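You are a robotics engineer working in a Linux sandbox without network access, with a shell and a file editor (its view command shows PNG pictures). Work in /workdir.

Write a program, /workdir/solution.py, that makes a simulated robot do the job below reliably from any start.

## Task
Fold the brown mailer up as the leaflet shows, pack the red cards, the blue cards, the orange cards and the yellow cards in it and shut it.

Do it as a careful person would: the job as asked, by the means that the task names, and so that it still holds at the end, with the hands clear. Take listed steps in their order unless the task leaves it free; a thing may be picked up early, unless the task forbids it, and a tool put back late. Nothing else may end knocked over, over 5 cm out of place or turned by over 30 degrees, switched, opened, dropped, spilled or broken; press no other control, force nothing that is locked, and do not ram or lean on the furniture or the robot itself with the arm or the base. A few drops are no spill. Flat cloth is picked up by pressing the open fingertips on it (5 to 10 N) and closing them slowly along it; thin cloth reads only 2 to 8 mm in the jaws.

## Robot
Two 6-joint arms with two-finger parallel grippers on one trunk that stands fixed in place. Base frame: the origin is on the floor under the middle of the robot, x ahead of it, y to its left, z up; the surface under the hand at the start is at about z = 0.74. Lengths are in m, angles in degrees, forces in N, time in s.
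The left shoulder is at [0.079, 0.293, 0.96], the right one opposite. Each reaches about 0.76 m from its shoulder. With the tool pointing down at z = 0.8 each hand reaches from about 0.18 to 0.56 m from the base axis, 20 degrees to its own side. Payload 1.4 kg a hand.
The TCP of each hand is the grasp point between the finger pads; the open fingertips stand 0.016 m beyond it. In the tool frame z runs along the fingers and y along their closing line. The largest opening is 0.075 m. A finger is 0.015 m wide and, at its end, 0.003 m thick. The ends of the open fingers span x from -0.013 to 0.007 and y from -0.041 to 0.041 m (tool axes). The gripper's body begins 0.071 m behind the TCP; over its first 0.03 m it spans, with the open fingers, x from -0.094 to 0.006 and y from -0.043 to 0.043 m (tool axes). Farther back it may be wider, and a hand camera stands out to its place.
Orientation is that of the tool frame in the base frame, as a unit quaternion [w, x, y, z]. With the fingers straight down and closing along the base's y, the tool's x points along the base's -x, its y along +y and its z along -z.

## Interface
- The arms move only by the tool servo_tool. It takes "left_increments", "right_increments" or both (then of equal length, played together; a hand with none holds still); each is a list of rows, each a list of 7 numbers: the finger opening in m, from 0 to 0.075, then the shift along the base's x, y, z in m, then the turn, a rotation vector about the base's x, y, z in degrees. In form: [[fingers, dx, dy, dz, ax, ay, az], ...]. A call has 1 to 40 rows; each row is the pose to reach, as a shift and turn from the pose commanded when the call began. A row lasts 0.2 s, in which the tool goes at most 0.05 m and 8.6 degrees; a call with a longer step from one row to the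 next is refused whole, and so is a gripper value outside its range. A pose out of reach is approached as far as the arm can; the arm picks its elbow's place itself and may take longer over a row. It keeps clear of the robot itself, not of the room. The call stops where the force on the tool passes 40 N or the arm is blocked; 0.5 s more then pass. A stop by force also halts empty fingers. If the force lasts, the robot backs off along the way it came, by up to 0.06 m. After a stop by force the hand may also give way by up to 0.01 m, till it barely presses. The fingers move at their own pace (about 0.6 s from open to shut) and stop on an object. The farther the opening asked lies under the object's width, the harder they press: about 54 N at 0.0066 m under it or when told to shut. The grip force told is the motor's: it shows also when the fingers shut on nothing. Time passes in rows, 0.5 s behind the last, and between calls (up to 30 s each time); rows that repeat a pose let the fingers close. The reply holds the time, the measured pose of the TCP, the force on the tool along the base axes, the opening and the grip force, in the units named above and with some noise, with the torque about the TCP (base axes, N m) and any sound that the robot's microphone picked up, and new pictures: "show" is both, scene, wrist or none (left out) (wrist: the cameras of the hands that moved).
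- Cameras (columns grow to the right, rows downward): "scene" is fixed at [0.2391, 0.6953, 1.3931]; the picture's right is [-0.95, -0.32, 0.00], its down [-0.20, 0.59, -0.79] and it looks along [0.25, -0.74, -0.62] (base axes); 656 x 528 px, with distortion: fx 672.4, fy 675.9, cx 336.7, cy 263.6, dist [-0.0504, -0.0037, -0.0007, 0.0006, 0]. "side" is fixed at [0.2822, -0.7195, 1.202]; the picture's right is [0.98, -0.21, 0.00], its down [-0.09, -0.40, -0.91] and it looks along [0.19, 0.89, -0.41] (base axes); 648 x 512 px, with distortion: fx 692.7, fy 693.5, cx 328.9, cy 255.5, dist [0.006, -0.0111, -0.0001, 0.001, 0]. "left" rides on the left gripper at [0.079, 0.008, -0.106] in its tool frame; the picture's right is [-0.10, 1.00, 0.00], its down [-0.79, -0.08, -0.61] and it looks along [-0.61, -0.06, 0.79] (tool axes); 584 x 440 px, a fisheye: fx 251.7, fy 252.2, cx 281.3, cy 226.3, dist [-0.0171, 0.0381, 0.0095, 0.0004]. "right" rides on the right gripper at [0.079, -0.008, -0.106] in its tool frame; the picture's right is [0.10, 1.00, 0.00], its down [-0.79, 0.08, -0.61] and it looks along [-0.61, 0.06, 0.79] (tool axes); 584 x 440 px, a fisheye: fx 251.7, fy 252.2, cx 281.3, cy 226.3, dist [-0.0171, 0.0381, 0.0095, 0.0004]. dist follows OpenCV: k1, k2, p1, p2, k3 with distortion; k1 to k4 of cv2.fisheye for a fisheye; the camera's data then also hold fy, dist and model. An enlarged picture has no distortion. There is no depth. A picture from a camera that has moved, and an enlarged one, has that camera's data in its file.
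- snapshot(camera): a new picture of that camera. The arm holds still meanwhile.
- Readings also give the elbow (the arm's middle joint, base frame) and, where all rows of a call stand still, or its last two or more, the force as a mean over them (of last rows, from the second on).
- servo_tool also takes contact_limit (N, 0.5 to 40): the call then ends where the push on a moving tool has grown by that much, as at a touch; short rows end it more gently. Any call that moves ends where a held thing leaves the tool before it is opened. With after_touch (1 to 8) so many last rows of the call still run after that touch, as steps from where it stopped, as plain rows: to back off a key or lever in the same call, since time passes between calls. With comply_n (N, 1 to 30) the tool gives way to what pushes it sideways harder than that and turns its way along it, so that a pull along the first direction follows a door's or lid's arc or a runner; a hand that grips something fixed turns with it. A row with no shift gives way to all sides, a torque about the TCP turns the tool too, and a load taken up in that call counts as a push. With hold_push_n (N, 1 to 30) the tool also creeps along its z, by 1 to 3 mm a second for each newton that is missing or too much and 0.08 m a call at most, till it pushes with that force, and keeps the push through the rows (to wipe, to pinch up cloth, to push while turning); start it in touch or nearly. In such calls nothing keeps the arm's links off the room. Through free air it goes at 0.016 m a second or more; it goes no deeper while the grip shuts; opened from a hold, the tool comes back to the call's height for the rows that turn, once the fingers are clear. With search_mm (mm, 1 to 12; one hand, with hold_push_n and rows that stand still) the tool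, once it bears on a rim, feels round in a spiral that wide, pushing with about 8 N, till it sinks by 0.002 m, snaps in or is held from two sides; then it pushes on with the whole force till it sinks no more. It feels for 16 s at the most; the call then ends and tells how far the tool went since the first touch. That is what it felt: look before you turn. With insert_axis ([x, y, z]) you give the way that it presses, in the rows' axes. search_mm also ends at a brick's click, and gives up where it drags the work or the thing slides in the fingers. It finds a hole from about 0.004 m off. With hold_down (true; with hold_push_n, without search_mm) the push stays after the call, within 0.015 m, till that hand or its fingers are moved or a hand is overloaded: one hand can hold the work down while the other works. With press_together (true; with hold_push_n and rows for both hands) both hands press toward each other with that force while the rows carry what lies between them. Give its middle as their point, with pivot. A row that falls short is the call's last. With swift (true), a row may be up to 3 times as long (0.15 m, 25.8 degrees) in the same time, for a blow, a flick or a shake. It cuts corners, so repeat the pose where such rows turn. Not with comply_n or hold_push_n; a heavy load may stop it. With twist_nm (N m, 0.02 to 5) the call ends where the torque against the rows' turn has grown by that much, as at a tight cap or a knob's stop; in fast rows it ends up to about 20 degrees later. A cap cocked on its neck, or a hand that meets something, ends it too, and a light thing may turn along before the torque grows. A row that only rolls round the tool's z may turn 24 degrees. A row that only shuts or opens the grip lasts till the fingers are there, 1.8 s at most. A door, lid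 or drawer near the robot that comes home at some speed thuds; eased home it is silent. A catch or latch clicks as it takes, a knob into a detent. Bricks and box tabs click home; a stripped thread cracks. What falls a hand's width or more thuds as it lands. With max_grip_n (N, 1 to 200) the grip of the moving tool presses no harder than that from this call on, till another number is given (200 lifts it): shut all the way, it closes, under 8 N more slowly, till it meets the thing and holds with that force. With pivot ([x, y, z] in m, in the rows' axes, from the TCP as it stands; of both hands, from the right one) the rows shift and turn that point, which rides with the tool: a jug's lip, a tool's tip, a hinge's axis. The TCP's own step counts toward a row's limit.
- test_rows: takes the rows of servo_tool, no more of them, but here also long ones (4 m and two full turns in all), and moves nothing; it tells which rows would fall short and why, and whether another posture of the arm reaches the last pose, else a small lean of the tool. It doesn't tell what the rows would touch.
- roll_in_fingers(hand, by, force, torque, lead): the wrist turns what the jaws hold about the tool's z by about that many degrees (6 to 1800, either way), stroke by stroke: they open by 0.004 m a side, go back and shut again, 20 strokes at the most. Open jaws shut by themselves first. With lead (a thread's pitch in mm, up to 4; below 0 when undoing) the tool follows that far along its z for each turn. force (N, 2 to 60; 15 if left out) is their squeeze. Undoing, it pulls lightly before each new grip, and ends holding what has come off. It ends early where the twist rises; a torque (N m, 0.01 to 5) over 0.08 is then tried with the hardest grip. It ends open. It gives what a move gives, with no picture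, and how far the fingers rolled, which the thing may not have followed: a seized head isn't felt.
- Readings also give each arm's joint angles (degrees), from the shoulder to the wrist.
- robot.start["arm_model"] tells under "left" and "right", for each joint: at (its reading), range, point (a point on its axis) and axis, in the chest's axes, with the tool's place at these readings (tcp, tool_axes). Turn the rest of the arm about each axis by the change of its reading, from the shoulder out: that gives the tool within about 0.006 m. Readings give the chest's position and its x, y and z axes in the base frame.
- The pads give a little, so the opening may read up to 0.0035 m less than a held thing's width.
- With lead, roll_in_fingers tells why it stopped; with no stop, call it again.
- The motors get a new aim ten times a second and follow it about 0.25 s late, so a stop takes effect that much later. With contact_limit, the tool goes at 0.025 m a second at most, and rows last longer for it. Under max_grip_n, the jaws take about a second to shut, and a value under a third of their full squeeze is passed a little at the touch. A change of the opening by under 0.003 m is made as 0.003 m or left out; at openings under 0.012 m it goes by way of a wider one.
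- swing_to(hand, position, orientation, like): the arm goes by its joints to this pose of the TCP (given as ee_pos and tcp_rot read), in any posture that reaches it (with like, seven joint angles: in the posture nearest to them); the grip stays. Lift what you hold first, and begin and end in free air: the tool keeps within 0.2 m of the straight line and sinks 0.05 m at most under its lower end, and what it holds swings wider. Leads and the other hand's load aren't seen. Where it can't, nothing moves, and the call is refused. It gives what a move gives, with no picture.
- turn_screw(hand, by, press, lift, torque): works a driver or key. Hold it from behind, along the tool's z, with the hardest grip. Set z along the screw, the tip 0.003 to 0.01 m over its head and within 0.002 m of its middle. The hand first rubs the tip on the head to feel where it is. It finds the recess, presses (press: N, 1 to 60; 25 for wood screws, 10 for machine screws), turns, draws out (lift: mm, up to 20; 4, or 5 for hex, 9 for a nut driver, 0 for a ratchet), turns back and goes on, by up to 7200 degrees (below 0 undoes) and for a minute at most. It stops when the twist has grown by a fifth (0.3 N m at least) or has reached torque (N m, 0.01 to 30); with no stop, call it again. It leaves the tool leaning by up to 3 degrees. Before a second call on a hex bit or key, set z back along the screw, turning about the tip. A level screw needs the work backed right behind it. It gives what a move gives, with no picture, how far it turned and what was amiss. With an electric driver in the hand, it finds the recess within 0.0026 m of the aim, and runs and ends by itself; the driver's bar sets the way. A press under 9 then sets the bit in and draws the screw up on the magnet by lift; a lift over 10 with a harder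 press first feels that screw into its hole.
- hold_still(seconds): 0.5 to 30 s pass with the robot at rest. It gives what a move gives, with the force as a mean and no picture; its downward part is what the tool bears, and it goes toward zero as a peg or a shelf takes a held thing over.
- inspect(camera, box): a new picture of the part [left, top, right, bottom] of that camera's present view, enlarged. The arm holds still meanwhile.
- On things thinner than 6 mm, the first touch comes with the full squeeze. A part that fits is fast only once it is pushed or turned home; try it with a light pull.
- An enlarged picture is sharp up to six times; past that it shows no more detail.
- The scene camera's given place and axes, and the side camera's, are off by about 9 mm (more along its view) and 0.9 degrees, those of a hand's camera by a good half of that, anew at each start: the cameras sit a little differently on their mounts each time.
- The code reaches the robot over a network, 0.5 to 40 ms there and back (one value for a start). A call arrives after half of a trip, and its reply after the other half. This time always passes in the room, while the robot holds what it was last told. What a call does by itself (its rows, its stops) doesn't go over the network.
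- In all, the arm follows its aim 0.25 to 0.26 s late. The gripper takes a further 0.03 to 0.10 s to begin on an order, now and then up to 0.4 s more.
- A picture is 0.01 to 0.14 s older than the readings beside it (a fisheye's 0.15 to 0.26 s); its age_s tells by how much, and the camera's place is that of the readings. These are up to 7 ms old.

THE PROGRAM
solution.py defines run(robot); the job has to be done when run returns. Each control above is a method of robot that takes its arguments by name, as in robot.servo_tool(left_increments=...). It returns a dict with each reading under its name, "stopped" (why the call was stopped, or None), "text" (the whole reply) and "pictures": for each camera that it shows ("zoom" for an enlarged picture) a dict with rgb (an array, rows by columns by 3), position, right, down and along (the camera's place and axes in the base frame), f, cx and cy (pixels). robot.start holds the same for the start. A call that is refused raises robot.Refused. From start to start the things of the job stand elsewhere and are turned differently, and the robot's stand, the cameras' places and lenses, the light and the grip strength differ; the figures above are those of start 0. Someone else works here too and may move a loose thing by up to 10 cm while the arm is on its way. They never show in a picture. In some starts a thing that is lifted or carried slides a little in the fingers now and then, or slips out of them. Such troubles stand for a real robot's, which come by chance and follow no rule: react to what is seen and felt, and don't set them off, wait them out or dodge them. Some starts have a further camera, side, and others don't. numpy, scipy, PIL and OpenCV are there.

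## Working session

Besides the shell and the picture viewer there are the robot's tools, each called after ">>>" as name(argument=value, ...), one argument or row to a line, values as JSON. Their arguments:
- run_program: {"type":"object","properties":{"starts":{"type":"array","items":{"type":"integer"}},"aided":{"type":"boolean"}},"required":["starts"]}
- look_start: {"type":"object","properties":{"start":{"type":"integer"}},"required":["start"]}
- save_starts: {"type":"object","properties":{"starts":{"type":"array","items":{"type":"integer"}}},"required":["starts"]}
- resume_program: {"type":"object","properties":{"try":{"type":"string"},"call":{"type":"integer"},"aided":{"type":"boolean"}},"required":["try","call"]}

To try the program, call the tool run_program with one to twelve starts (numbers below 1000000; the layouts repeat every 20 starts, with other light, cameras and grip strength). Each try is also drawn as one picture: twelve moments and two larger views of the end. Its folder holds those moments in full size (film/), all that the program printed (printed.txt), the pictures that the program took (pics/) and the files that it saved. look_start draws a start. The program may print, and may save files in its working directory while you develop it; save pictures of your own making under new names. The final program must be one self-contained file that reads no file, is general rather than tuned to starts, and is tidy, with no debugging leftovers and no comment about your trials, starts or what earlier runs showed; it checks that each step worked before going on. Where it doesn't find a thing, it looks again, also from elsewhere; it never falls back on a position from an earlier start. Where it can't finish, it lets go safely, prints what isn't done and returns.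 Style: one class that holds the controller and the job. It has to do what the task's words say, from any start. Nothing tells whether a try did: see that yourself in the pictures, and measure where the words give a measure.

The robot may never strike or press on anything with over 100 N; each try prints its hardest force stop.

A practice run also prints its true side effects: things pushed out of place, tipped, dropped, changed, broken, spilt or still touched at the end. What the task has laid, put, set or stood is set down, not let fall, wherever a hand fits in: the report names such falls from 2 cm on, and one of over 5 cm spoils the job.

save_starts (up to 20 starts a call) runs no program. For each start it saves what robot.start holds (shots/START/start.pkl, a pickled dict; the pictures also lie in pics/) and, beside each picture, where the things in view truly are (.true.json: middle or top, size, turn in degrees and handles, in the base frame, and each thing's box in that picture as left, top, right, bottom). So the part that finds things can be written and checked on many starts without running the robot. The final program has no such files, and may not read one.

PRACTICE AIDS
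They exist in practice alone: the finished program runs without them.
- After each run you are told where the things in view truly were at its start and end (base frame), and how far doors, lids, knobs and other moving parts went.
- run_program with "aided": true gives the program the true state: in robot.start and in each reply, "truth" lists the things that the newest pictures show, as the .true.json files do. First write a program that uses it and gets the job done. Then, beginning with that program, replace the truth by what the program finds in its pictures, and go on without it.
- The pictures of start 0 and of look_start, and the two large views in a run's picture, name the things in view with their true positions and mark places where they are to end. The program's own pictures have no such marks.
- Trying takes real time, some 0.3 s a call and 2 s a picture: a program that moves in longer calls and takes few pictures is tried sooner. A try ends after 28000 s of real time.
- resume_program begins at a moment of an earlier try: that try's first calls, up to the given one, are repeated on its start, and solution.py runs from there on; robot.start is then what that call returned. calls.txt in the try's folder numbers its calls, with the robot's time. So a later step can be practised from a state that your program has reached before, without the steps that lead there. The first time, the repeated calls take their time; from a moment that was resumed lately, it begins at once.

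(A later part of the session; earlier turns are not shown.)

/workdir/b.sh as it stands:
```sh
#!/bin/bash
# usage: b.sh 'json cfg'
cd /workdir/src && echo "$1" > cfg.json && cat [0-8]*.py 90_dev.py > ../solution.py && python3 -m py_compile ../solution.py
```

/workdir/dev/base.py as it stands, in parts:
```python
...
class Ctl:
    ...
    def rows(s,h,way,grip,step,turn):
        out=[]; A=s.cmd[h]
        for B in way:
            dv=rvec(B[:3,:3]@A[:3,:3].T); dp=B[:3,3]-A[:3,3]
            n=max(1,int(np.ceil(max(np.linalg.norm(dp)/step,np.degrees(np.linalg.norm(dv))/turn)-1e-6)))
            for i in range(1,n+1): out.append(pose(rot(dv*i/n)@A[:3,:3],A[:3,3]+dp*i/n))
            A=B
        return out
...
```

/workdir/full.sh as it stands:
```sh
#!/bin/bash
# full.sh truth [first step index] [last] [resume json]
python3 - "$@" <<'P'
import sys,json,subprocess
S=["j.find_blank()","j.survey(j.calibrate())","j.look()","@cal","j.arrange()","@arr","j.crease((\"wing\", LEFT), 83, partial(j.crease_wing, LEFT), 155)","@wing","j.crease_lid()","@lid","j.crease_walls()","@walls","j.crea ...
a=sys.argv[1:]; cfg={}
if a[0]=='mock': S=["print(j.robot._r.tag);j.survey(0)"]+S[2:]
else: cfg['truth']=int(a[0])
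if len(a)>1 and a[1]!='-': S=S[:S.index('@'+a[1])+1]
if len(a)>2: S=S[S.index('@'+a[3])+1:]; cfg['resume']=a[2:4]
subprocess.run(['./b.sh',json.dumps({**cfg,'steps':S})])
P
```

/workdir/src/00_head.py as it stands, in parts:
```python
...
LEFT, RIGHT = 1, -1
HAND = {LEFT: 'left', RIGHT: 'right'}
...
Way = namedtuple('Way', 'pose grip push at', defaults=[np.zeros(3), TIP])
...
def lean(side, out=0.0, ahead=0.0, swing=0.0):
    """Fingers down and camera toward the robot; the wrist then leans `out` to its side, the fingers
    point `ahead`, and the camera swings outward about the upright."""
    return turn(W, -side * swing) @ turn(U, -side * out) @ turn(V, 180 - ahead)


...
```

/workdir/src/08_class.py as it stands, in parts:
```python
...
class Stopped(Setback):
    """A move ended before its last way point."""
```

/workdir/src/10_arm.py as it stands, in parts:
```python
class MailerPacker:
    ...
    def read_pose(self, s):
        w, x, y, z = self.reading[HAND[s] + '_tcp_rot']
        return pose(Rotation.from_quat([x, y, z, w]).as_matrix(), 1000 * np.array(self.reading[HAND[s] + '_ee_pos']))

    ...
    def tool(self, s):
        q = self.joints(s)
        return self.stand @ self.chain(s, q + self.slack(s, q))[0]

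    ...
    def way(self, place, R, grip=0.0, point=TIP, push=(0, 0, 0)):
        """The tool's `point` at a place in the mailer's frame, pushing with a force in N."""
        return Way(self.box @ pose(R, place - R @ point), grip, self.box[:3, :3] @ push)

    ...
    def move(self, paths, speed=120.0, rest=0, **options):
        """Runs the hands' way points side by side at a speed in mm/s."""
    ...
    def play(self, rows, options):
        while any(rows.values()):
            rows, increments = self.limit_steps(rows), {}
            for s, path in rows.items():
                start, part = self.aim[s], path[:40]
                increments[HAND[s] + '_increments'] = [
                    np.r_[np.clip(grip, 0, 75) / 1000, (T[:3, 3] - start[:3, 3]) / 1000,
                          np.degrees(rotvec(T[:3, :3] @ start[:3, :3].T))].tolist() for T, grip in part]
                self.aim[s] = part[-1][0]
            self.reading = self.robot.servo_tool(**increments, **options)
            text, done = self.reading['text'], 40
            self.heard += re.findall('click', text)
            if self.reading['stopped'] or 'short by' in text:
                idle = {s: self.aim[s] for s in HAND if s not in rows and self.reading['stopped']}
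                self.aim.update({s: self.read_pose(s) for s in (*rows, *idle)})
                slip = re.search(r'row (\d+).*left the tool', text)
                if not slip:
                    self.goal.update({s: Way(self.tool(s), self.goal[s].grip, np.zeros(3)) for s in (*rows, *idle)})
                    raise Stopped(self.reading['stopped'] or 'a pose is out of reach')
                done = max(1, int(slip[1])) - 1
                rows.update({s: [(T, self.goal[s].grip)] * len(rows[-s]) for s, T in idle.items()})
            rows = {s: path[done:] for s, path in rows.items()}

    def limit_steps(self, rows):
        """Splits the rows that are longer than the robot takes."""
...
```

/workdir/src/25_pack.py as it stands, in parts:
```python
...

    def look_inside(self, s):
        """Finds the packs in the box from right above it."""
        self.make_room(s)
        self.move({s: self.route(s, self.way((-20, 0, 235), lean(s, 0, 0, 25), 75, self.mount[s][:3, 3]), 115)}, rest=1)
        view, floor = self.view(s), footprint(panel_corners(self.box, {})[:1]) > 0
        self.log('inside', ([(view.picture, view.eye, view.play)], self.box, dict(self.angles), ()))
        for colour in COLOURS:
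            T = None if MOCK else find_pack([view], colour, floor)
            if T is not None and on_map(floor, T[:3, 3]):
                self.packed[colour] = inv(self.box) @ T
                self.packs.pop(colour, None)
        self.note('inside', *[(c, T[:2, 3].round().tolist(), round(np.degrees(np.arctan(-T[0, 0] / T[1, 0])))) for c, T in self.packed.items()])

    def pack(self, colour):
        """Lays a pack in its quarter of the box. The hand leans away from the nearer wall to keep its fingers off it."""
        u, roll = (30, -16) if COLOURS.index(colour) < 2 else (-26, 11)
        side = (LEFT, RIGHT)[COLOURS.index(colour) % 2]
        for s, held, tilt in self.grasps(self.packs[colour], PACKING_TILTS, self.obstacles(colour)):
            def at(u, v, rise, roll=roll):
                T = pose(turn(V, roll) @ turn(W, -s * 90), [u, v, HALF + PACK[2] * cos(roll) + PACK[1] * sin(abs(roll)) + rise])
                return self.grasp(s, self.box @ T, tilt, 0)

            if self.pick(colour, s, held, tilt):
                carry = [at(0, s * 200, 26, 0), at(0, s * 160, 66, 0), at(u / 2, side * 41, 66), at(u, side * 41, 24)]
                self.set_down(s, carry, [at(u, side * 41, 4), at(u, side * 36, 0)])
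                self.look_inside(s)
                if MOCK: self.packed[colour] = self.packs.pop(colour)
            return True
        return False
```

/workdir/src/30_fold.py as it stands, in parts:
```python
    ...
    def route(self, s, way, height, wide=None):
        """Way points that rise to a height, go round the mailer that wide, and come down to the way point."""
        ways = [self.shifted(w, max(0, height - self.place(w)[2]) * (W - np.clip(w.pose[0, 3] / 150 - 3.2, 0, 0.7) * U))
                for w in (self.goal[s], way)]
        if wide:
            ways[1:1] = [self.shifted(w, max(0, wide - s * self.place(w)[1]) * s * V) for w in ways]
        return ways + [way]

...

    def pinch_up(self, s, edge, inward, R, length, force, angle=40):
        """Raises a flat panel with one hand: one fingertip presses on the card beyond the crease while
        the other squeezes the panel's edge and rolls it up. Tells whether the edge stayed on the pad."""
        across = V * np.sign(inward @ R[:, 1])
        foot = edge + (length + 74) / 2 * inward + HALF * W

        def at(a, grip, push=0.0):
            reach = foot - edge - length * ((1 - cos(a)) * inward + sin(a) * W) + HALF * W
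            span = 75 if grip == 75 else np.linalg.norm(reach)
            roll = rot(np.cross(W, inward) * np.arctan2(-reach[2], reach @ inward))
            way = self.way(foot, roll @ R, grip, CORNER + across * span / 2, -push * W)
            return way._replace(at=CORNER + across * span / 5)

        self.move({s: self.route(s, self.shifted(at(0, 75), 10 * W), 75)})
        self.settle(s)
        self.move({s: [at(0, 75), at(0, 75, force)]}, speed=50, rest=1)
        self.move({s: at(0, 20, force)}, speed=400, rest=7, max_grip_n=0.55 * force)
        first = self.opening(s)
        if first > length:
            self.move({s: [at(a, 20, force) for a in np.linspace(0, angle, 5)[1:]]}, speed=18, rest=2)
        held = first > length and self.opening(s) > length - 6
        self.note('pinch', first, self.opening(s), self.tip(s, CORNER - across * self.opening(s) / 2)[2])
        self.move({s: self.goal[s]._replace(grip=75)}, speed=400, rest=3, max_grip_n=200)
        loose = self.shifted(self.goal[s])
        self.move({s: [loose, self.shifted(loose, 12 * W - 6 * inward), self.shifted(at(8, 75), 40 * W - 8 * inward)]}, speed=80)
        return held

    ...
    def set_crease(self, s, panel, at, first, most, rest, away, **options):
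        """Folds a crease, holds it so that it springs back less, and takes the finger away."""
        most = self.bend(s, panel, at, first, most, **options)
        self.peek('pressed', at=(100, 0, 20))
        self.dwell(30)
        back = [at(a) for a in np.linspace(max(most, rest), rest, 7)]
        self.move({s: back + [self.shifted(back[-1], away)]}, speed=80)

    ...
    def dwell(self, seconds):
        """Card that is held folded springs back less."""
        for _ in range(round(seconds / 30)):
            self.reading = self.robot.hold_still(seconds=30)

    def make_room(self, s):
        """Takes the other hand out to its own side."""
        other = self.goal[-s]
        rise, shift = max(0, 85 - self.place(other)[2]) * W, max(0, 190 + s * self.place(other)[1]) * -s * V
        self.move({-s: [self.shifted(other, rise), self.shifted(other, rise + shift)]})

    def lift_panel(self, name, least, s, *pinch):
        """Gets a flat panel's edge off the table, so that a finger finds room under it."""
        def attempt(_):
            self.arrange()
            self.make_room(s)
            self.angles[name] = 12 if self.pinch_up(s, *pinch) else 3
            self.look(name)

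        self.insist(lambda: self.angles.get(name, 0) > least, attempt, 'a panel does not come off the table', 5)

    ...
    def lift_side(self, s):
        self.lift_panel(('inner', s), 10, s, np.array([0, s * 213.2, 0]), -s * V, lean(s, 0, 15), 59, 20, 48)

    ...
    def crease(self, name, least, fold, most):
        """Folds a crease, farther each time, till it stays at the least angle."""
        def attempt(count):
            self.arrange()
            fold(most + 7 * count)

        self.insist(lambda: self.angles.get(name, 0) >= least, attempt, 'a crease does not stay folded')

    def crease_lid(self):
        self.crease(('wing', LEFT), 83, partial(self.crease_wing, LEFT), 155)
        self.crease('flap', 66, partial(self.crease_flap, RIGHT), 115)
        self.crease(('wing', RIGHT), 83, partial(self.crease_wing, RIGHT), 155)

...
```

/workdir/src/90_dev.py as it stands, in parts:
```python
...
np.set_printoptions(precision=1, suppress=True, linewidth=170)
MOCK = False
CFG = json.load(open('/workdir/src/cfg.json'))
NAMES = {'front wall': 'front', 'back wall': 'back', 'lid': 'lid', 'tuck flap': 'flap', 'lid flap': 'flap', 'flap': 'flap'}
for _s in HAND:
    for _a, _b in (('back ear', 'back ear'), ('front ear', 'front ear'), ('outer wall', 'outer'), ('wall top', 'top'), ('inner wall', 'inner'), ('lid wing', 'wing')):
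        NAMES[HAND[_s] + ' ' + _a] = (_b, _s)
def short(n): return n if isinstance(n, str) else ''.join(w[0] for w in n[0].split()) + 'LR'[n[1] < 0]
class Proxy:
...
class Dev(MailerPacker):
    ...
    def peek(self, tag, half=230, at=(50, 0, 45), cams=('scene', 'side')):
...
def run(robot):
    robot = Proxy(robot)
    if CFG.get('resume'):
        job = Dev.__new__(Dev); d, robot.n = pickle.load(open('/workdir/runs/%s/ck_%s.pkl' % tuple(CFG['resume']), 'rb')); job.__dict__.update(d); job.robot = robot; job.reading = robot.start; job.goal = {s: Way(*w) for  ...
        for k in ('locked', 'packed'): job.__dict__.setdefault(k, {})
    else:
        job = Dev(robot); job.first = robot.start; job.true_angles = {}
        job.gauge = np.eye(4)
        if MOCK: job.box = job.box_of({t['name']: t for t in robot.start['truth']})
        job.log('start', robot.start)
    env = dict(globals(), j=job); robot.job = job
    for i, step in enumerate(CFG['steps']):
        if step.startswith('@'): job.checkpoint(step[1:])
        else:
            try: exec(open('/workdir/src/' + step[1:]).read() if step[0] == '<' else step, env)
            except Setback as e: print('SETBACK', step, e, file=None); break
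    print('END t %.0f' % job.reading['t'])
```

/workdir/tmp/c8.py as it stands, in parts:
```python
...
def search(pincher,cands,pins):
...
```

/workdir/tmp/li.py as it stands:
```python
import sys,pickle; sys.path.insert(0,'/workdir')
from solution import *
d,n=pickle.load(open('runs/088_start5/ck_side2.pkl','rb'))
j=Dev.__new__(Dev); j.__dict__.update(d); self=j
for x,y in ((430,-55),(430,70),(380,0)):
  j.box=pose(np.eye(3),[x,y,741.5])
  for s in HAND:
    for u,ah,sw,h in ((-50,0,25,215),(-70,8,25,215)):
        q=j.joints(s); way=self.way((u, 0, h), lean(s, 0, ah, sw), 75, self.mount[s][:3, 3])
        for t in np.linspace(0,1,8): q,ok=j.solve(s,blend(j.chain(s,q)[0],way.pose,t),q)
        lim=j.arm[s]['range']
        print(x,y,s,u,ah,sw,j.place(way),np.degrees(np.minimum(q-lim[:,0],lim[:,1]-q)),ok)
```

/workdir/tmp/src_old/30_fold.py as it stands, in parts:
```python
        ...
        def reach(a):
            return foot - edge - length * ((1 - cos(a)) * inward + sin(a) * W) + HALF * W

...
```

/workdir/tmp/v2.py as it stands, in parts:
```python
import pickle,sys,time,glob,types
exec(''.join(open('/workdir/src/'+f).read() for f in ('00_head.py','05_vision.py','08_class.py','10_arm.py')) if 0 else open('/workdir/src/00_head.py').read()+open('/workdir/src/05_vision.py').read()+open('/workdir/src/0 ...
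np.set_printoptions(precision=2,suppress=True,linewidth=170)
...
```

```bash
cd /workdir && sed -i 's/for u,ah,sw,h in .*/for u,ah,sw,h in ((-95,16,25,215),):/' tmp/li.py && python3 tmp/li.py && python3 - <<'E'
import re
def sub(f,a,b,n=1):
    s=open(f).read(); assert s.count(a)>=1,(f,a); open(f,'w').write(s.replace(a,b) if n==0 else s.replace(a,b,n))
F='src/30_fold.py'
sub(F,"""        self.peek('pressed', at=(100, 0, 20))
        self.dwell(30)
""","""        self.move({s: self.goal[s]._replace(push=0.75 * self.goal[s].push)})
        self.peek('pressed', at=(100, 0, 20))
        self.dwell(30)
""")
sub(F,"self.crease('flap', 66, partial(self.crease_flap, RIGHT), 115)","self.crease('flap', 58, partial(self.crease_flap, RIGHT), 108)")
sub(F,"self.lift_panel(('inner', s), 10, s, np.array([0, s * 213.2, 0]), -s * V, lean(s, 0, 15), 59, 20, 48)","self.lift_panel(('inner', s), 8.5, s, np.array([0, s * 213.2, 0]), -s * V, lean(s, 0, 15), 59, 20, 45)")
sub(F,"def lift_panel(self, name, least, s, *pinch):","def lift_panel(self, name, least, s, edge, inward, R, length, force, angle=40):")
sub(F,"self.angles[name] = 12 if self.pinch_up(s, *pinch) else 3","held = self.pinch_up(s, edge, inward, R, length, force, angle - max(0, self.angles.get(name, 0)))\n            self.angles[name] = 12 if held else 3")
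sub(F,"def pinch_up(self, s, edge, inward, R, length, force, angle=40):","def pinch_up(self, s, edge, inward, R, length, force, angle):")
A='src/10_arm.py'
s=open(A).read(); i=s.index("            text, done = self.reading['text'], 40"); k=s.index("            rows = {s: path[done:]")
s=s[:i]+"""            text, done = self.reading['text'], 40
            self.heard += re.findall('click', text)
            if self.reading['stopped']:
                idle = {s: self.aim[s] for s in HAND if s not in rows}
                self.aim = {s: self.read_pose(s) for s in HAND}
                slip = re.search(r'row (\\d+).*left the tool', text)
                if not slip:
                    self.goal = {s: Way(self.tool(s), self.goal[s].grip, np.zeros(3)) for s in HAND}
                    raise Stopped(self.reading['stopped'])
                done = max(1, int(slip[1])) - 1
                rows.update({s: [(T, self.goal[s].grip)] * len(rows[-s]) for s, T in idle.items()})
            elif 'short by' in text:
                self.aim.update({s: self.read_pose(s) for s in rows if re.search(rf'{HAND[s]} hand out of reach.*\\b{len(part)} \\(', text)})
"""+s[k:]
open(A,'w').write(s)
P='src/25_pack.py'
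sub(P,"""    def look_inside(self, s):
        \"\"\"Finds the packs in the box from right above it.\"\"\"
        self.make_room(s)
        self.move({s: self.route(s, self.way((-20, 0, 235), lean(s, 0, 0, 25), 75, self.mount[s][:3, 3]), 115)}, rest=1)""","""    def look_inside(self, s):
        \"\"\"Finds the packs in the box from above it.\"\"\"
        self.make_room(s)
        self.move({s: self.route(s, self.way((-95, 0, 215), lean(s, 0, 16, 25), 75, self.mount[s][:3, 3]), 115)}, rest=1)""")
sub(P,"side * 36, 0)","side * 34.5, 0)")
E
grep -h "out of reach" runs/*/printed.txt | cut -c1-250 | sort | uniq | tail -5
```

```text
430 -55 1 -95 16 25 [  4.  -54.7 118.6] [125.   35.   -9.3  -1.6  81.8  95.8] False
430 -55 -1 -95 16 25 [  4.2  55.6 121.1] [133.9  75.1  66.4  34.9  84.2 104.5] True
430 70 1 -95 16 25 [  4.  -54.7 118.6] [135.4  77.6  71.2  37.3  84.6 105.9] True
430 70 -1 -95 16 25 [  4.2  55.6 121.1] [123.9  37.2  -4.6   0.9  81.5  94.7] False
380 0 1 -95 16 25 [  4.  -54.7 118.6] [124.9  74.5  65.9  34.2  81.8  95.7] True
380 0 -1 -95 16 25 [  4.2  55.6 121.1] [124.9  74.4  65.1  33.5  81.8  95.7] True
NOTE ['right hand out of reach, approached as far as the arm can: row 22 (row 22: joint 6 at its end (1 is at the shoulder); short by 0.01 m and 6.0 degrees)']
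NOTE ['right hand out of reach, approached as far as the arm can: row 3 (row 3: joint 6 at its end (1 is at the shoulder); short by 0.004 m and 1.0 degrees)']
NOTE ['right hand out of reach, approached as far as the arm can: row 3 (row 3: joint 6 at its end (1 is at the shoulder); short by 0.005 m and 1.0 degrees)']
NOTE ['right hand out of reach, approached as far as the arm can: row 3 (row 3: joint 6 at its end (1 is at the shoulder); short by 0.006 m and 1.0 degrees)']
STOPPED a pose is out of reach
```

```bash
cd /workdir && python3 - <<'E'
def sub(f,a,b,n=1):
    s=open(f).read(); assert s.count(a)>=1,(f,a); open(f,'w').write(s.replace(a,b) if n==0 else s.replace(a,b,n))
P='src/25_pack.py'
sub(P,"""    def look_inside(self, s):
        \"\"\"Finds the packs in the box from above it.\"\"\"
""","""    def look_inside(self):
        \"\"\"Finds the packs in the box from above it.\"\"\"
        s = LEFT if self.box[1, 3] > 0 else RIGHT
""")
sub(P,"self.look_inside(s)","self.look_inside()")
E
grep -h "out of reach" runs/*/printed.txt | grep -o "can: row [0-9, .…to-]*(" | sort | uniq | awk '{print length, $0}' | sort -n | tail -3
./full.sh mock && timeout 500 python3 dev/mock2.py 5,11 2>&1 | cut -c1-230 | tail -40
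```

```text
13 can: row 22 (
13 can: row 24 (
13 can: row 29 (
!! 5 call 70 ['crease:1386', 'insist:1349', 'attempt:1384', 'crease_wing:1078', 'fold_over:1050', 'set_crease:1029'] {'card left': (2, ('0/1', (('wing', 1), (-5, 35, -30))))}
!! 5 call 135 ['crease_lid:1391', 'crease:1386', 'insist:1349', 'attempt:1384', 'crease_wing:1078', 'fold_over:1050', 'set_crease:1029'] {'card right': (1, ('0/1', (('wing', -1), (-5, -35, -30))))}
!! 5 call 152 ['crease_walls:1394', 'crease:1386', 'insist:1349', 'attempt:1384', 'crease_back_wall:1165'] {'card left': (4, ('2/3', ('lid', (-9, -15, 16))))}
!! 5 call 158 ['crease_walls:1395', 'crease:1386', 'insist:1349', 'attempt:1384', 'crease_front_wall:1085', 'lift_panel:1073', 'insist:1349', 'attempt:1069', 'pinch_up:991'] {'body right': (24, ('6/8', 9))}
!! 5 call 180 ['crease_walls:1395', 'crease:1386', 'insist:1349', 'attempt:1384', 'crease_front_wall:1086', 'fold_over:1050', 'set_crease:1028', 'bend:1462', 'bend:1016'] {'arms': (22, ('0/1', (7, 8, 'held')))}
!! 5 call 181 ['crease_walls:1395', 'crease:1386', 'insist:1349', 'attempt:1384', 'crease_front_wall:1086', 'fold_over:1050', 'set_crease:1028', 'bend:1462', 'bend:1016'] {'arms': (20, ('0/1', (7, 8, 'held')))}
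!! 5 call 182 ['crease_walls:1395', 'crease:1386', 'insist:1349', 'attempt:1384', 'crease_front_wall:1086', 'fold_over:1050', 'set_crease:1029'] {'card right': (4, ('0/1', ('front', (4, 43, -48)))), 'arms': (20, ('0/1', (7, 8, 'he
!! 5 call 184 ['crease_walls:1395', 'crease:1386', 'insist:1349', 'attempt:1384', 'crease_front_wall:1086', 'fold_over:1050', 'set_crease:1033'] {'arms': (21, ('0/11', (7, 8, 'held')))}
!! 5 call 246 ['crease_ears:1402', 'crease:1386', 'insist:1349', 'attempt:1384', 'crease_ear:1182', 'set_crease:1029'] {'card left': (-1, ('0/1', (('back ear', 1), (-35, 9, -14))))}
!! 5 call 296 ['crease_ears:1402', 'crease:1386', 'insist:1349', 'attempt:1384', 'crease_ear:1182', 'set_crease:1029'] {'card right': (-1, ('0/1', (('back ear', -1), (-12, -12, -23))))}
!! 5 call 345 ['build_side:1409', 'roll_side:1249', 'release_side:1253'] {'card left': (-1, ('6/7', (('outer', -1), (-18, -30, 1))))}
!! 5 call 387 ['build_side:1409', 'roll_side:1249', 'release_side:1253'] {'card right': (-1, ('6/7', (('outer', 1), (-18, 30, 1))))}
!! 5 call 471 ['close_box:1425', 'raise_lid:1282'] {'card left': (3, ('25/26', ('front', (4, -27, -23)))), 'card right': (2, ('25/26', ('lid', (4, 12, -23))))}
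!! 5 call 489 ['close_box:1427', 'hold_wall:1293', 'settle:569'] {'card left': (4, ('1/2', (('outer', 1), (4, 2, 16))))}
!! 5 call 491 ['close_box:1427', 'hold_wall:1293', 'settle:569'] {'card left': (4, ('1/2', (('outer', 1), (4, 2, 16))))}
!! 5 call 504 ['close_box:1429', 'bend_lid:1297', 'set_crease:1029'] {'card right': (-1, ('0/1', ('lid', (-48, -15, -30))))}
!! 11 call 53 ['crease:1386', 'insist:1349', 'attempt:1384', 'crease_wing:1078', 'fold_over:1050', 'set_crease:1029'] {'card left': (0, ('0/1', (('wing', 1), (-5, 35, -30))))}
!! 11 call 113 ['crease_lid:1391', 'crease:1386', 'insist:1349', 'attempt:1384', 'crease_wing:1078', 'fold_over:1050', 'set_crease:1029'] {'card right': (0, ('0/1', (('wing', -1), (-5, -35, -30))))}
!! 11 call 130 ['crease_walls:1394', 'crease:1386', 'insist:1349', 'attempt:1384', 'crease_back_wall:1165'] {'card left': (2, ('0/3', ('lid', (-9, -18, 16))))}
!! 11 call 160 ['crease_walls:1395', 'crease:1386', 'insist:1349', 'attempt:1384', 'crease_front_wall:1086', 'fold_over:1050', 'set_crease:1028', 'bend:1462', 'bend:1016'] {'arms': (20, ('0/1', (7, 8, 'held')))}
!! 11 call 161 ['crease_walls:1395', 'crease:1386', 'insist:1349', 'attempt:1384', 'crease_front_wall:1086', 'fold_over:1050', 'set_crease:1029'] {'arms': (20, ('0/1', (7, 8, 'held')))}
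!! 11 call 163 ['crease_walls:1395', 'crease:1386', 'insist:1349', 'attempt:1384', 'crease_front_wall:1086', 'fold_over:1050', 'set_crease:1033'] {'arms': (21, ('0/11', (7, 8, 'held')))}
!! 11 call 232 ['crease_ears:1402', 'crease:1386', 'insist:1349', 'attempt:1384', 'crease_ear:1182', 'set_crease:1029'] {'card left': (-1, ('0/1', (('back ear', 1), (-12, 12, -23))))}
!! 11 call 281 ['crease_ears:1402', 'crease:1386', 'insist:1349', 'attempt:1384', 'crease_ear:1182', 'set_crease:1029'] {'card right': (-1, ('0/1', (('back ear', -1), (-35, -9, -14))))}
!! 11 call 330 ['build_side:1409', 'roll_side:1249', 'release_side:1253'] {'card left': (-1, ('8/9', (('outer', -1), (-10, -40, -17))))}
!! 11 call 372 ['build_side:1409', 'roll_side:1249', 'release_side:1253'] {'card right': (-1, ('5/6', (('outer', 1), (-18, 30, 1))))}
solution.py:348: RuntimeWarning: overflow encountered in multiply
  return CELL * cv2.distanceTransform(np.uint8(mask == 0), cv2.DIST_L2, 5) <= by
!! 11 call 460 ['close_box:1425', 'raise_lid:1282'] {'card left': (3, ('25/26', ('front', (4, -27, -23)))), 'card right': (2, ('25/26', ('lid', (4, 12, -23))))}
!! 11 call 475 ['close_box:1425', 'raise_lid:1287'] {'ik left': (3, ('6/11', 'j3'))}
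!! 11 call 494 ['close_box:1429', 'bend_lid:1297', 'set_crease:1029'] {'card right': (-1, ('0/1', ('lid', (-41, 0, -39))))}
dry run done: 510 calls 801 s
```

```bash
cd /workdir && sed -i 's/return CELL \* cv2.distanceTransform(np.uint8(mask == 0), cv2.DIST_L2, 5) <= by/return cv2.distanceTransform(np.uint8(mask == 0), cv2.DIST_L2, 5) <= by \/ CELL/' src/05_vision.py && python3 - <<'E'
def sub(f,a,b,n=1):
    s=open(f).read(); assert s.count(a)>=1,(f,a); open(f,'w').write(s.replace(a,b) if n==0 else s.replace(a,b,n))
D='src/90_dev.py'
# keep the shown tail short: the log goes to a file, only a digest is printed
sub(D,"MOCK = False\n","""MOCK = False
import builtins
def print(*a, file=None, tell=False):
    if MOCK or tell: builtins.print(*a, file=file)
    if not MOCK:
        with open('log.txt', 'a') as f: builtins.print(*a, file=f)
""")
sub(D,"except Setback as e: print('SETBACK', step, e, file=None); break","""except Setback as e: print('SETBACK', robot.n, step, e, tell=True); break
            except Exception:
                import traceback; print('CRASH', robot.n, step, traceback.format_exc()[-600:], tell=True); break""")
sub(D,"print('END t %.0f' % job.reading['t'])","print('END call %d t %.0f' % (robot.n, job.reading['t']), tell=True)")
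E
./full.sh 1
```

```text
(no output)
```

>>> run_program(
  starts=[0,1,2,3],
  aided=true,
)

```text
start 0: the program ran to its end; ended at 1420 s after 886 calls; force stops 0; side effects: none; picture: runs/089_start0/film.png
truly, at the start (base frame, m): brown mailer middle [0.287, -0.014, 0.741], turned -67.0 degrees; red cards middle [0.475, 0.251, 0.749], turned -137.0 degrees; brown mailer inside top [0.291, -0.013, 0.743], turned -67.0 degrees; blue cards middle [0.504, -0.171, 0.749], turned 118.0 degrees; orange cards middle [0.603, 0.17, 0.749], turned -82.0 degrees; yellow cards middle [0.604, -0.085, 0.749], turned 10.0 degrees; brown mailer right outer wall middle [0.336, -0.127, 0.741], turned to 0.0 degrees (shut 90.0, open 0.0); brown mailer left back ear middle [0.325, 0.131, 0.741], turned to 0.0 degrees (shut 90.0, open 0.0); brown mailer right wall top middle [0.348, -0.157, 0.741], turned to 0.0 degrees (shut 90.0, open 0.0); brown mailer left lid wing middle [0.418, 0.154, 0.741], turned to 0.0 degrees (shut 90.0, open 0.0); brown mailer right front ear middle [0.25, -0.159, 0.741], turned to -0.0 degrees (shut 90.0, open 0.0); brown mailer right inner wall middle [0.361, -0.186, 0.741], turned to 0.0 degrees (shut 90.0, open 0.0); brown mailer right back ear middle [0.418, -0.087, 0.741], turned to 0.0 degrees (shut 90.0, open 0.0); brown mailer front wall middle [0.202, -0.051, 0.741], turned to 0.0 degrees (shut 90.0, open 0.0); brown mailer left wall top middle [0.227, 0.128, 0.741], turned to 0.0 degrees (shut 90.0, open 0.0); brown mailer left outer wall middle [0.239, 0.098, 0.741], turned to 0.0 degrees (shut 90.0, open 0.0)
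truly, at the end (base frame, m): brown mailer middle [0.393, -0.015, 0.741], turned -112.0 degrees; red cards middle [0.437, 0.005, 0.752], turned 159.0 degrees; brown mailer inside top [0.397, -0.016, 0.743], turned -112.0 degrees; blue cards middle [0.408, -0.062, 0.752], turned 157.0 degrees; orange cards middle [0.381, 0.03, 0.752], turned 158.0 degrees; yellow cards middle [0.355, -0.041, 0.752], turned 158.0 degrees; brown mailer right lid wing middle [0.367, -0.091, 0.833], turned to 94.3 degrees (shut 90.0, open 0.0); brown mailer left lid wing middle [0.429, 0.059, 0.833], turned to 89.9 degrees (shut 90.0, open 0.0); brown mailer right wall top middle [0.359, -0.098, 0.799], turned to 93.4 degrees (shut 90.0, open 0.0); brown mailer left wall top middle [0.428, 0.069, 0.799], turned to 92.2 degrees (shut 90.0, open 0.0); brown mailer right back ear middle [0.392, -0.112, 0.769], turned to 89.6 degrees (shut 90.0, open 0.0); brown mailer left front ear middle [0.395, 0.082, 0.769], turned to 89.6 degrees (shut 90.0, open 0.0); brown mailer right outer wall middle [0.358, -0.102, 0.771], turned to 89.5 degrees (shut 90.0, open 0.0); brown mailer tuck flap middle [0.352, 0.002, 0.886], turned to 61.8 degrees (shut 90.0, open 0.0); brown mailer right inner wall middle [0.361, -0.095, 0.771], turned to 85.9 degrees (shut 90.0, open 0.0); brown mailer left outer wall middle [0.429, 0.072, 0.771], turned to 89.5 degrees (shut 90.0, open 0.0)
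truly, parts that move: brown mailer right outer wall turns from 90 (shut) to 0 (open) degrees: 0 at the start, -0.1 to 90.4 on the way, 89.5 at the end; brown mailer left back ear turns from 90 (shut) to 0 (open) degrees: 0 at the start, -7.2 to 143.2 on the way, 89.6 at the end; brown mailer right wall top turns from 90 (shut) to 0 (open) degrees: 0 at the start, 0 to 95.3 on the way, 93.4 at the end; brown mailer left lid wing turns from 90 (shut) to 0 (open) degrees: 0 at the start, 0 to 162.3 on the way, 89.9 at the end; brown mailer right front ear turns from 90 (shut) to 0 (open) degrees: -0 at the start, -17.6 to 151.7 on the way, 89.6 at the end; brown mailer right inner wall turns from 90 (shut) to 0 (open) degrees: 0 at the start, -0.1 to 117.5 on the way, 85.9 at the end; brown mailer right back ear turns from 90 (shut) to 0 (open) degrees: 0 at the start, -7.2 to 150.5 on the way, 89.6 at the end; brown mailer front wall turns from 90 (shut) to 0 (open) degrees: 0 at the start, 0 to 142.7 on the way, 90.6 at the end
END call 886 t 1417

start 1: the program ran to its end; ended at 574 s after 368 calls; force stops 0; side effects: none; picture: runs/089_start1/film.png
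truly, at the start (base frame, m): brown mailer middle [0.238, -0.001, 0.741], turned -107.0 degrees; red cards middle [0.454, 0.152, 0.749], turned 26.0 degrees; brown mailer inside top [0.242, -0.002, 0.743], turned -107.0 degrees; blue cards middle [0.455, -0.247, 0.749], turned -8.0 degrees; orange cards middle [0.562, 0.211, 0.749], turned 115.0 degrees; yellow cards middle [0.541, -0.224, 0.749], turned 65.0 degrees; brown mailer left inner wall middle [0.291, 0.178, 0.741], turned to 0.0 degrees (shut 90.0, open 0.0); brown mailer left wall top middle [0.282, 0.148, 0.741], turned to 0.0 degrees (shut 90.0, open 0.0); brown mailer left back ear middle [0.359, 0.087, 0.741], turned to 0.0 degrees (shut 90.0, open 0.0); brown mailer left outer wall middle [0.273, 0.117, 0.741], turned to 0.0 degrees (shut 90.0, open 0.0); brown mailer left lid wing middle [0.446, 0.045, 0.741], turned to 0.0 degrees (shut 90.0, open 0.0); brown mailer right back ear middle [0.292, -0.14, 0.741], turned to 0.0 degrees (shut 90.0, open 0.0); brown mailer left front ear middle [0.184, 0.139, 0.741], turned to -0.0 degrees (shut 90.0, open 0.0); brown mailer right lid wing middle [0.386, -0.153, 0.741], turned to 0.0 degrees (shut 90.0, open 0.0); brown mailer right outer wall middle [0.203, -0.118, 0.741], turned to 0.0 degrees (shut 90.0, open 0.0); brown mailer back wall middle [0.327, -0.027, 0.741], turned to -0.0 degrees (shut 90.0, open 0.0)
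truly, at the end (base frame, m): brown mailer middle [0.282, -0.004, 0.742], turned -88.0 degrees; red cards middle [0.661, 0.217, 0.749], turned 90.0 degrees; brown mailer inside top [0.286, -0.004, 0.743], turned -88.0 degrees; blue cards middle [0.575, -0.321, 0.749], turned -90.0 degrees; orange cards middle [0.562, 0.211, 0.749], turned 115.0 degrees; yellow cards middle [0.541, -0.224, 0.749], turned 65.0 degrees; brown mailer left wall top middle [0.276, 0.151, 0.742], turned to 0.2 degrees (shut 90.0, open 0.0); brown mailer left inner wall middle [0.275, 0.182, 0.742], turned to -0.0 degrees (shut 90.0, open 0.0); brown mailer right inner wall middle [0.289, -0.191, 0.742], turned to -0.0 degrees (shut 90.0, open 0.0); brown mailer right wall top middle [0.288, -0.159, 0.742], turned to 0.2 degrees (shut 90.0, open 0.0); brown mailer left outer wall middle [0.277, 0.118, 0.742], turned to 0.0 degrees (shut 90.0, open 0.0); brown mailer right outer wall middle [0.287, -0.127, 0.742], turned to 0.2 degrees (shut 90.0, open 0.0); brown mailer left back ear middle [0.369, 0.118, 0.742], turned to 0.1 degrees (shut 90.0, open 0.0); brown mailer right front ear middle [0.195, -0.126, 0.742], turned to 1.0 degrees (shut 90.0, open 0.0); brown mailer left front ear middle [0.186, 0.111, 0.742], turned to 0.4 degrees (shut 90.0, open 0.0); brown mailer right back ear middle [0.378, -0.119, 0.742], turned to 0.1 degrees (shut 90.0, open 0.0)
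truly, parts that move: brown mailer left inner wall turns from 90 (shut) to 0 (open) degrees: 0 at the start, 0 to 0 on the way, -0 at the end; brown mailer left wall top turns from 90 (shut) to 0 (open) degrees: 0 at the start, 0 to 0.2 on the way, 0.2 at the end; brown mailer left back ear turns from 90 (shut) to 0 (open) degrees: 0 at the start, 0 to 0.1 on the way, 0.1 at the end; brown mailer left outer wall turns from 90 (shut) to 0 (open) degrees: 0 at the start, 0 to 0 on the way, 0 at the end; brown mailer left lid wing turns from 90 (shut) to 0 (open) degrees: 0 at the start, 0 to 162.8 on the way, 90.4 at the end; brown mailer right back ear turns from 90 (shut) to 0 (open) degrees: 0 at the start, 0 to 0.1 on the way, 0.1 at the end; brown mailer left front ear turns from 90 (shut) to 0 (open) degrees: -0 at the start, -0 to 0.4 on the way, 0.4 at the end; brown mailer right lid wing turns from 90 (shut) to 0 (open) degrees: 0 at the start, 0 to 0.1 on the way, 0.1 at the end
SETBACK 368 j.crease_lid() a crease does not stay folded
END call 368 t 573

start 2: the program ran to its end; ended at 1210 s after 732 calls; force stops 0; side effects: mailer right side is still touched; mailer right roll is still touched; mailer right inner is still touched; picture: runs/089_start2/film.png
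truly, at the start (base frame, m): brown mailer middle [0.369, -0.036, 0.741], turned -103.0 degrees; red cards middle [0.499, 0.14, 0.749], turned 0.0 degrees; brown mailer inside top [0.373, -0.036, 0.743], turned -103.0 degrees; blue cards middle [0.459, -0.262, 0.749], turned 19.0 degrees; orange cards middle [0.571, 0.119, 0.749], turned -159.0 degrees; yellow cards middle [0.593, -0.269, 0.749], turned 106.0 degrees; brown mailer right outer wall middle [0.343, -0.155, 0.741], turned to 0.0 degrees (shut 90.0, open 0.0); brown mailer right wall top middle [0.335, -0.187, 0.741], turned to 0.0 degrees (shut 90.0, open 0.0); brown mailer right inner wall middle [0.329, -0.218, 0.741], turned to 0.0 degrees (shut 90.0, open 0.0); brown mailer right back ear middle [0.433, -0.171, 0.741], turned to 0.0 degrees (shut 90.0, open 0.0); brown mailer right front ear middle [0.254, -0.131, 0.741], turned to -0.0 degrees (shut 90.0, open 0.0); brown mailer back wall middle [0.46, -0.056, 0.741], turned to -0.0 degrees (shut 90.0, open 0.0); brown mailer right lid wing middle [0.528, -0.177, 0.741], turned to 0.0 degrees (shut 90.0, open 0.0); brown mailer front wall middle [0.279, -0.015, 0.741], turned to 0.0 degrees (shut 90.0, open 0.0); brown mailer lid middle [0.549, -0.076, 0.741], turned to -0.0 degrees (shut 90.0, open 0.0); pink ticket roll middle [0.356, -0.408, 0.755], turned -40.0 degrees
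truly, at the end (base frame, m): brown mailer middle [0.384, -0.053, 0.742], turned -82.0 degrees; red cards middle [0.507, 0.184, 0.749], turned 0.0 degrees; brown mailer inside top [0.388, -0.052, 0.743], turned -82.0 degrees; blue cards middle [0.433, -0.346, 0.749], turned 106.0 degrees; orange cards middle [0.571, 0.119, 0.749], turned -159.0 degrees; yellow cards middle [0.593, -0.269, 0.749], turned 106.0 degrees; brown mailer right front ear middle [0.358, -0.147, 0.773], turned to 89.8 degrees (shut 90.0, open 0.0); brown mailer right inner wall middle [0.396, -0.138, 0.775], turned to 116.3 degrees (shut 90.0, open 0.0); brown mailer right outer wall middle [0.397, -0.145, 0.771], turned to 90.2 degrees (shut 90.0, open 0.0); brown mailer right back ear middle [0.435, -0.136, 0.773], turned to 89.8 degrees (shut 90.0, open 0.0); brown mailer right wall top middle [0.397, -0.142, 0.802], turned to 61.3 degrees (shut 90.0, open 0.0); brown mailer front wall middle [0.317, -0.062, 0.771], turned to 83.3 degrees (shut 90.0, open 0.0); brown mailer back wall middle [0.451, -0.043, 0.77], turned to 83.1 degrees (shut 90.0, open 0.0); brown mailer right lid wing middle [0.524, -0.113, 0.832], turned to 95.9 degrees (shut 90.0, open 0.0); brown mailer lid middle [0.515, -0.033, 0.811], turned to -71.8 degrees (shut 90.0, open 0.0); brown mailer left front ear middle [0.332, 0.031, 0.773], turned to 88.8 degrees (shut 90.0, open 0.0)
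truly, parts that move: brown mailer right outer wall turns from 90 (shut) to 0 (open) degrees: 0 at the start, -0.1 to 90.4 on the way, 90.2 at the end; brown mailer right wall top turns from 90 (shut) to 0 (open) degrees: 0 at the start, -0.6 to 64.2 on the way, 61.3 at the end; brown mailer right inner wall turns from 90 (shut) to 0 (open) degrees: 0 at the start, -0.1 to 120.3 on the way, 116.3 at the end; brown mailer right back ear turns from 90 (shut) to 0 (open) degrees: 0 at the start, -4 to 158 on the way, 89.8 at the end; brown mailer right front ear turns from 90 (shut) to 0 (open) degrees: -0 at the start, -14.6 to 156.2 on the way, 89.8 at the end; brown mailer back wall turns from 90 (shut) to 0 (open) degrees: -0 at the start, -0.1 to 136.6 on the way, 83.1 at the end; brown mailer right lid wing turns from 90 (shut) to 0 (open) degrees: 0 at the start, 0 to 161.2 on the way, 95.9 at the end; brown mailer front wall turns from 90 (shut) to 0 (open) degrees: 0 at the start, 0 to 141.7 on the way, 83.3 at the end
SETBACK 732 j.build_side(RIGHT,1) stopped in row 4 (right hand): the arm was blocked; the commanded pose is now the measured one
END call 732 t 1210

start 3: the program ran to its end; ended at 529 s after 328 calls; force stops 0; side effects: none; picture: runs/089_start3/film.png
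truly, at the start (base frame, m): brown mailer middle [0.303, -0.045, 0.741], turned -98.0 degrees; red cards middle [0.448, 0.149, 0.749], turned -9.0 degrees; brown mailer inside top [0.307, -0.046, 0.743], turned -98.0 degrees; blue cards middle [0.426, -0.285, 0.749], turned -38.0 degrees; orange cards middle [0.575, 0.106, 0.749], turned -124.0 degrees; yellow cards middle [0.56, -0.302, 0.749], turned 21.0 degrees; pink ticket roll middle [0.238, -0.483, 0.755], turned -65.0 degrees; pink ticket roll middle [0.31, -0.482, 0.755], turned -15.0 degrees; pink ticket roll middle [0.234, -0.41, 0.755], turned -90.0 degrees; pink ticket roll middle [0.306, -0.408, 0.755], turned -40.0 degrees; pink ticket roll middle [0.372, -0.438, 0.755], turned 10.0 degrees; peg stand middle [0.497, -0.44, 0.767], turned -90.0 degrees; brown mailer left inner wall middle [0.328, 0.14, 0.741], turned to 0.0 degrees (shut 90.0, open 0.0); brown mailer right inner wall middle [0.278, -0.23, 0.741], turned to 0.0 degrees (shut 90.0, open 0.0); brown mailer right wall top middle [0.282, -0.199, 0.741], turned to 0.0 degrees (shut 90.0, open 0.0); brown mailer left wall top middle [0.324, 0.108, 0.741], turned to 0.0 degrees (shut 90.0, open 0.0)
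truly, at the end (base frame, m): brown mailer middle [0.285, -0.06, 0.742], turned -89.0 degrees; red cards middle [0.517, 0.183, 0.749], turned -1.0 degrees; brown mailer inside top [0.289, -0.06, 0.743], turned -89.0 degrees; blue cards middle [0.464, -0.318, 0.749], turned 0.0 degrees; orange cards middle [0.575, 0.106, 0.749], turned -124.0 degrees; yellow cards middle [0.56, -0.302, 0.749], turned 21.0 degrees; brown mailer left inner wall middle [0.281, 0.127, 0.742], turned to 0.1 degrees (shut 90.0, open 0.0); brown mailer right inner wall middle [0.289, -0.246, 0.742], turned to -0.0 degrees (shut 90.0, open 0.0); brown mailer right wall top middle [0.288, -0.215, 0.742], turned to 0.2 degrees (shut 90.0, open 0.0); brown mailer left wall top middle [0.282, 0.095, 0.742], turned to 0.3 degrees (shut 90.0, open 0.0); brown mailer right outer wall middle [0.287, -0.182, 0.742], turned to 0.1 degrees (shut 90.0, open 0.0); brown mailer left outer wall middle [0.282, 0.063, 0.742], turned to 0.3 degrees (shut 90.0, open 0.0); brown mailer left back ear middle [0.374, 0.061, 0.742], turned to 0.1 degrees (shut 90.0, open 0.0); brown mailer right front ear middle [0.196, -0.18, 0.742], turned to 1.1 degrees (shut 90.0, open 0.0); brown mailer right back ear middle [0.379, -0.176, 0.742], turned to 0.3 degrees (shut 90.0, open 0.0); brown mailer left front ear middle [0.191, 0.057, 0.742], turned to 0.6 degrees (shut 90.0, open 0.0)
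truly, parts that move: brown mailer left inner wall turns from 90 (shut) to 0 (open) degrees: 0 at the start, 0 to 0.1 on the way, 0.1 at the end; brown mailer right inner wall turns from 90 (shut) to 0 (open) degrees: 0 at the start, 0 to 0 on the way, -0 at the end; brown mailer right wall top turns from 90 (shut) to 0 (open) degrees: 0 at the start, 0 to 0.2 on the way, 0.2 at the end; brown mailer left wall top turns from 90 (shut) to 0 (open) degrees: 0 at the start, 0 to 0.3 on the way, 0.3 at the end; brown mailer right outer wall turns from 90 (shut) to 0 (open) degrees: 0 at the start, 0 to 0.3 on the way, 0.1 at the end; brown mailer left outer wall turns from 90 (shut) to 0 (open) degrees: 0 at the start, 0 to 0.4 on the way, 0.3 at the end; brown mailer left back ear turns from 90 (shut) to 0 (open) degrees: 0 at the start, 0 to 0.1 on the way, 0.1 at the end; brown mailer left front ear turns from 90 (shut) to 0 (open) degrees: -0 at the start, -0 to 0.6 on the way, 0.6 at the end
SETBACK 328 j.crease_lid() a crease does not stay folded
END call 328 t 528
```

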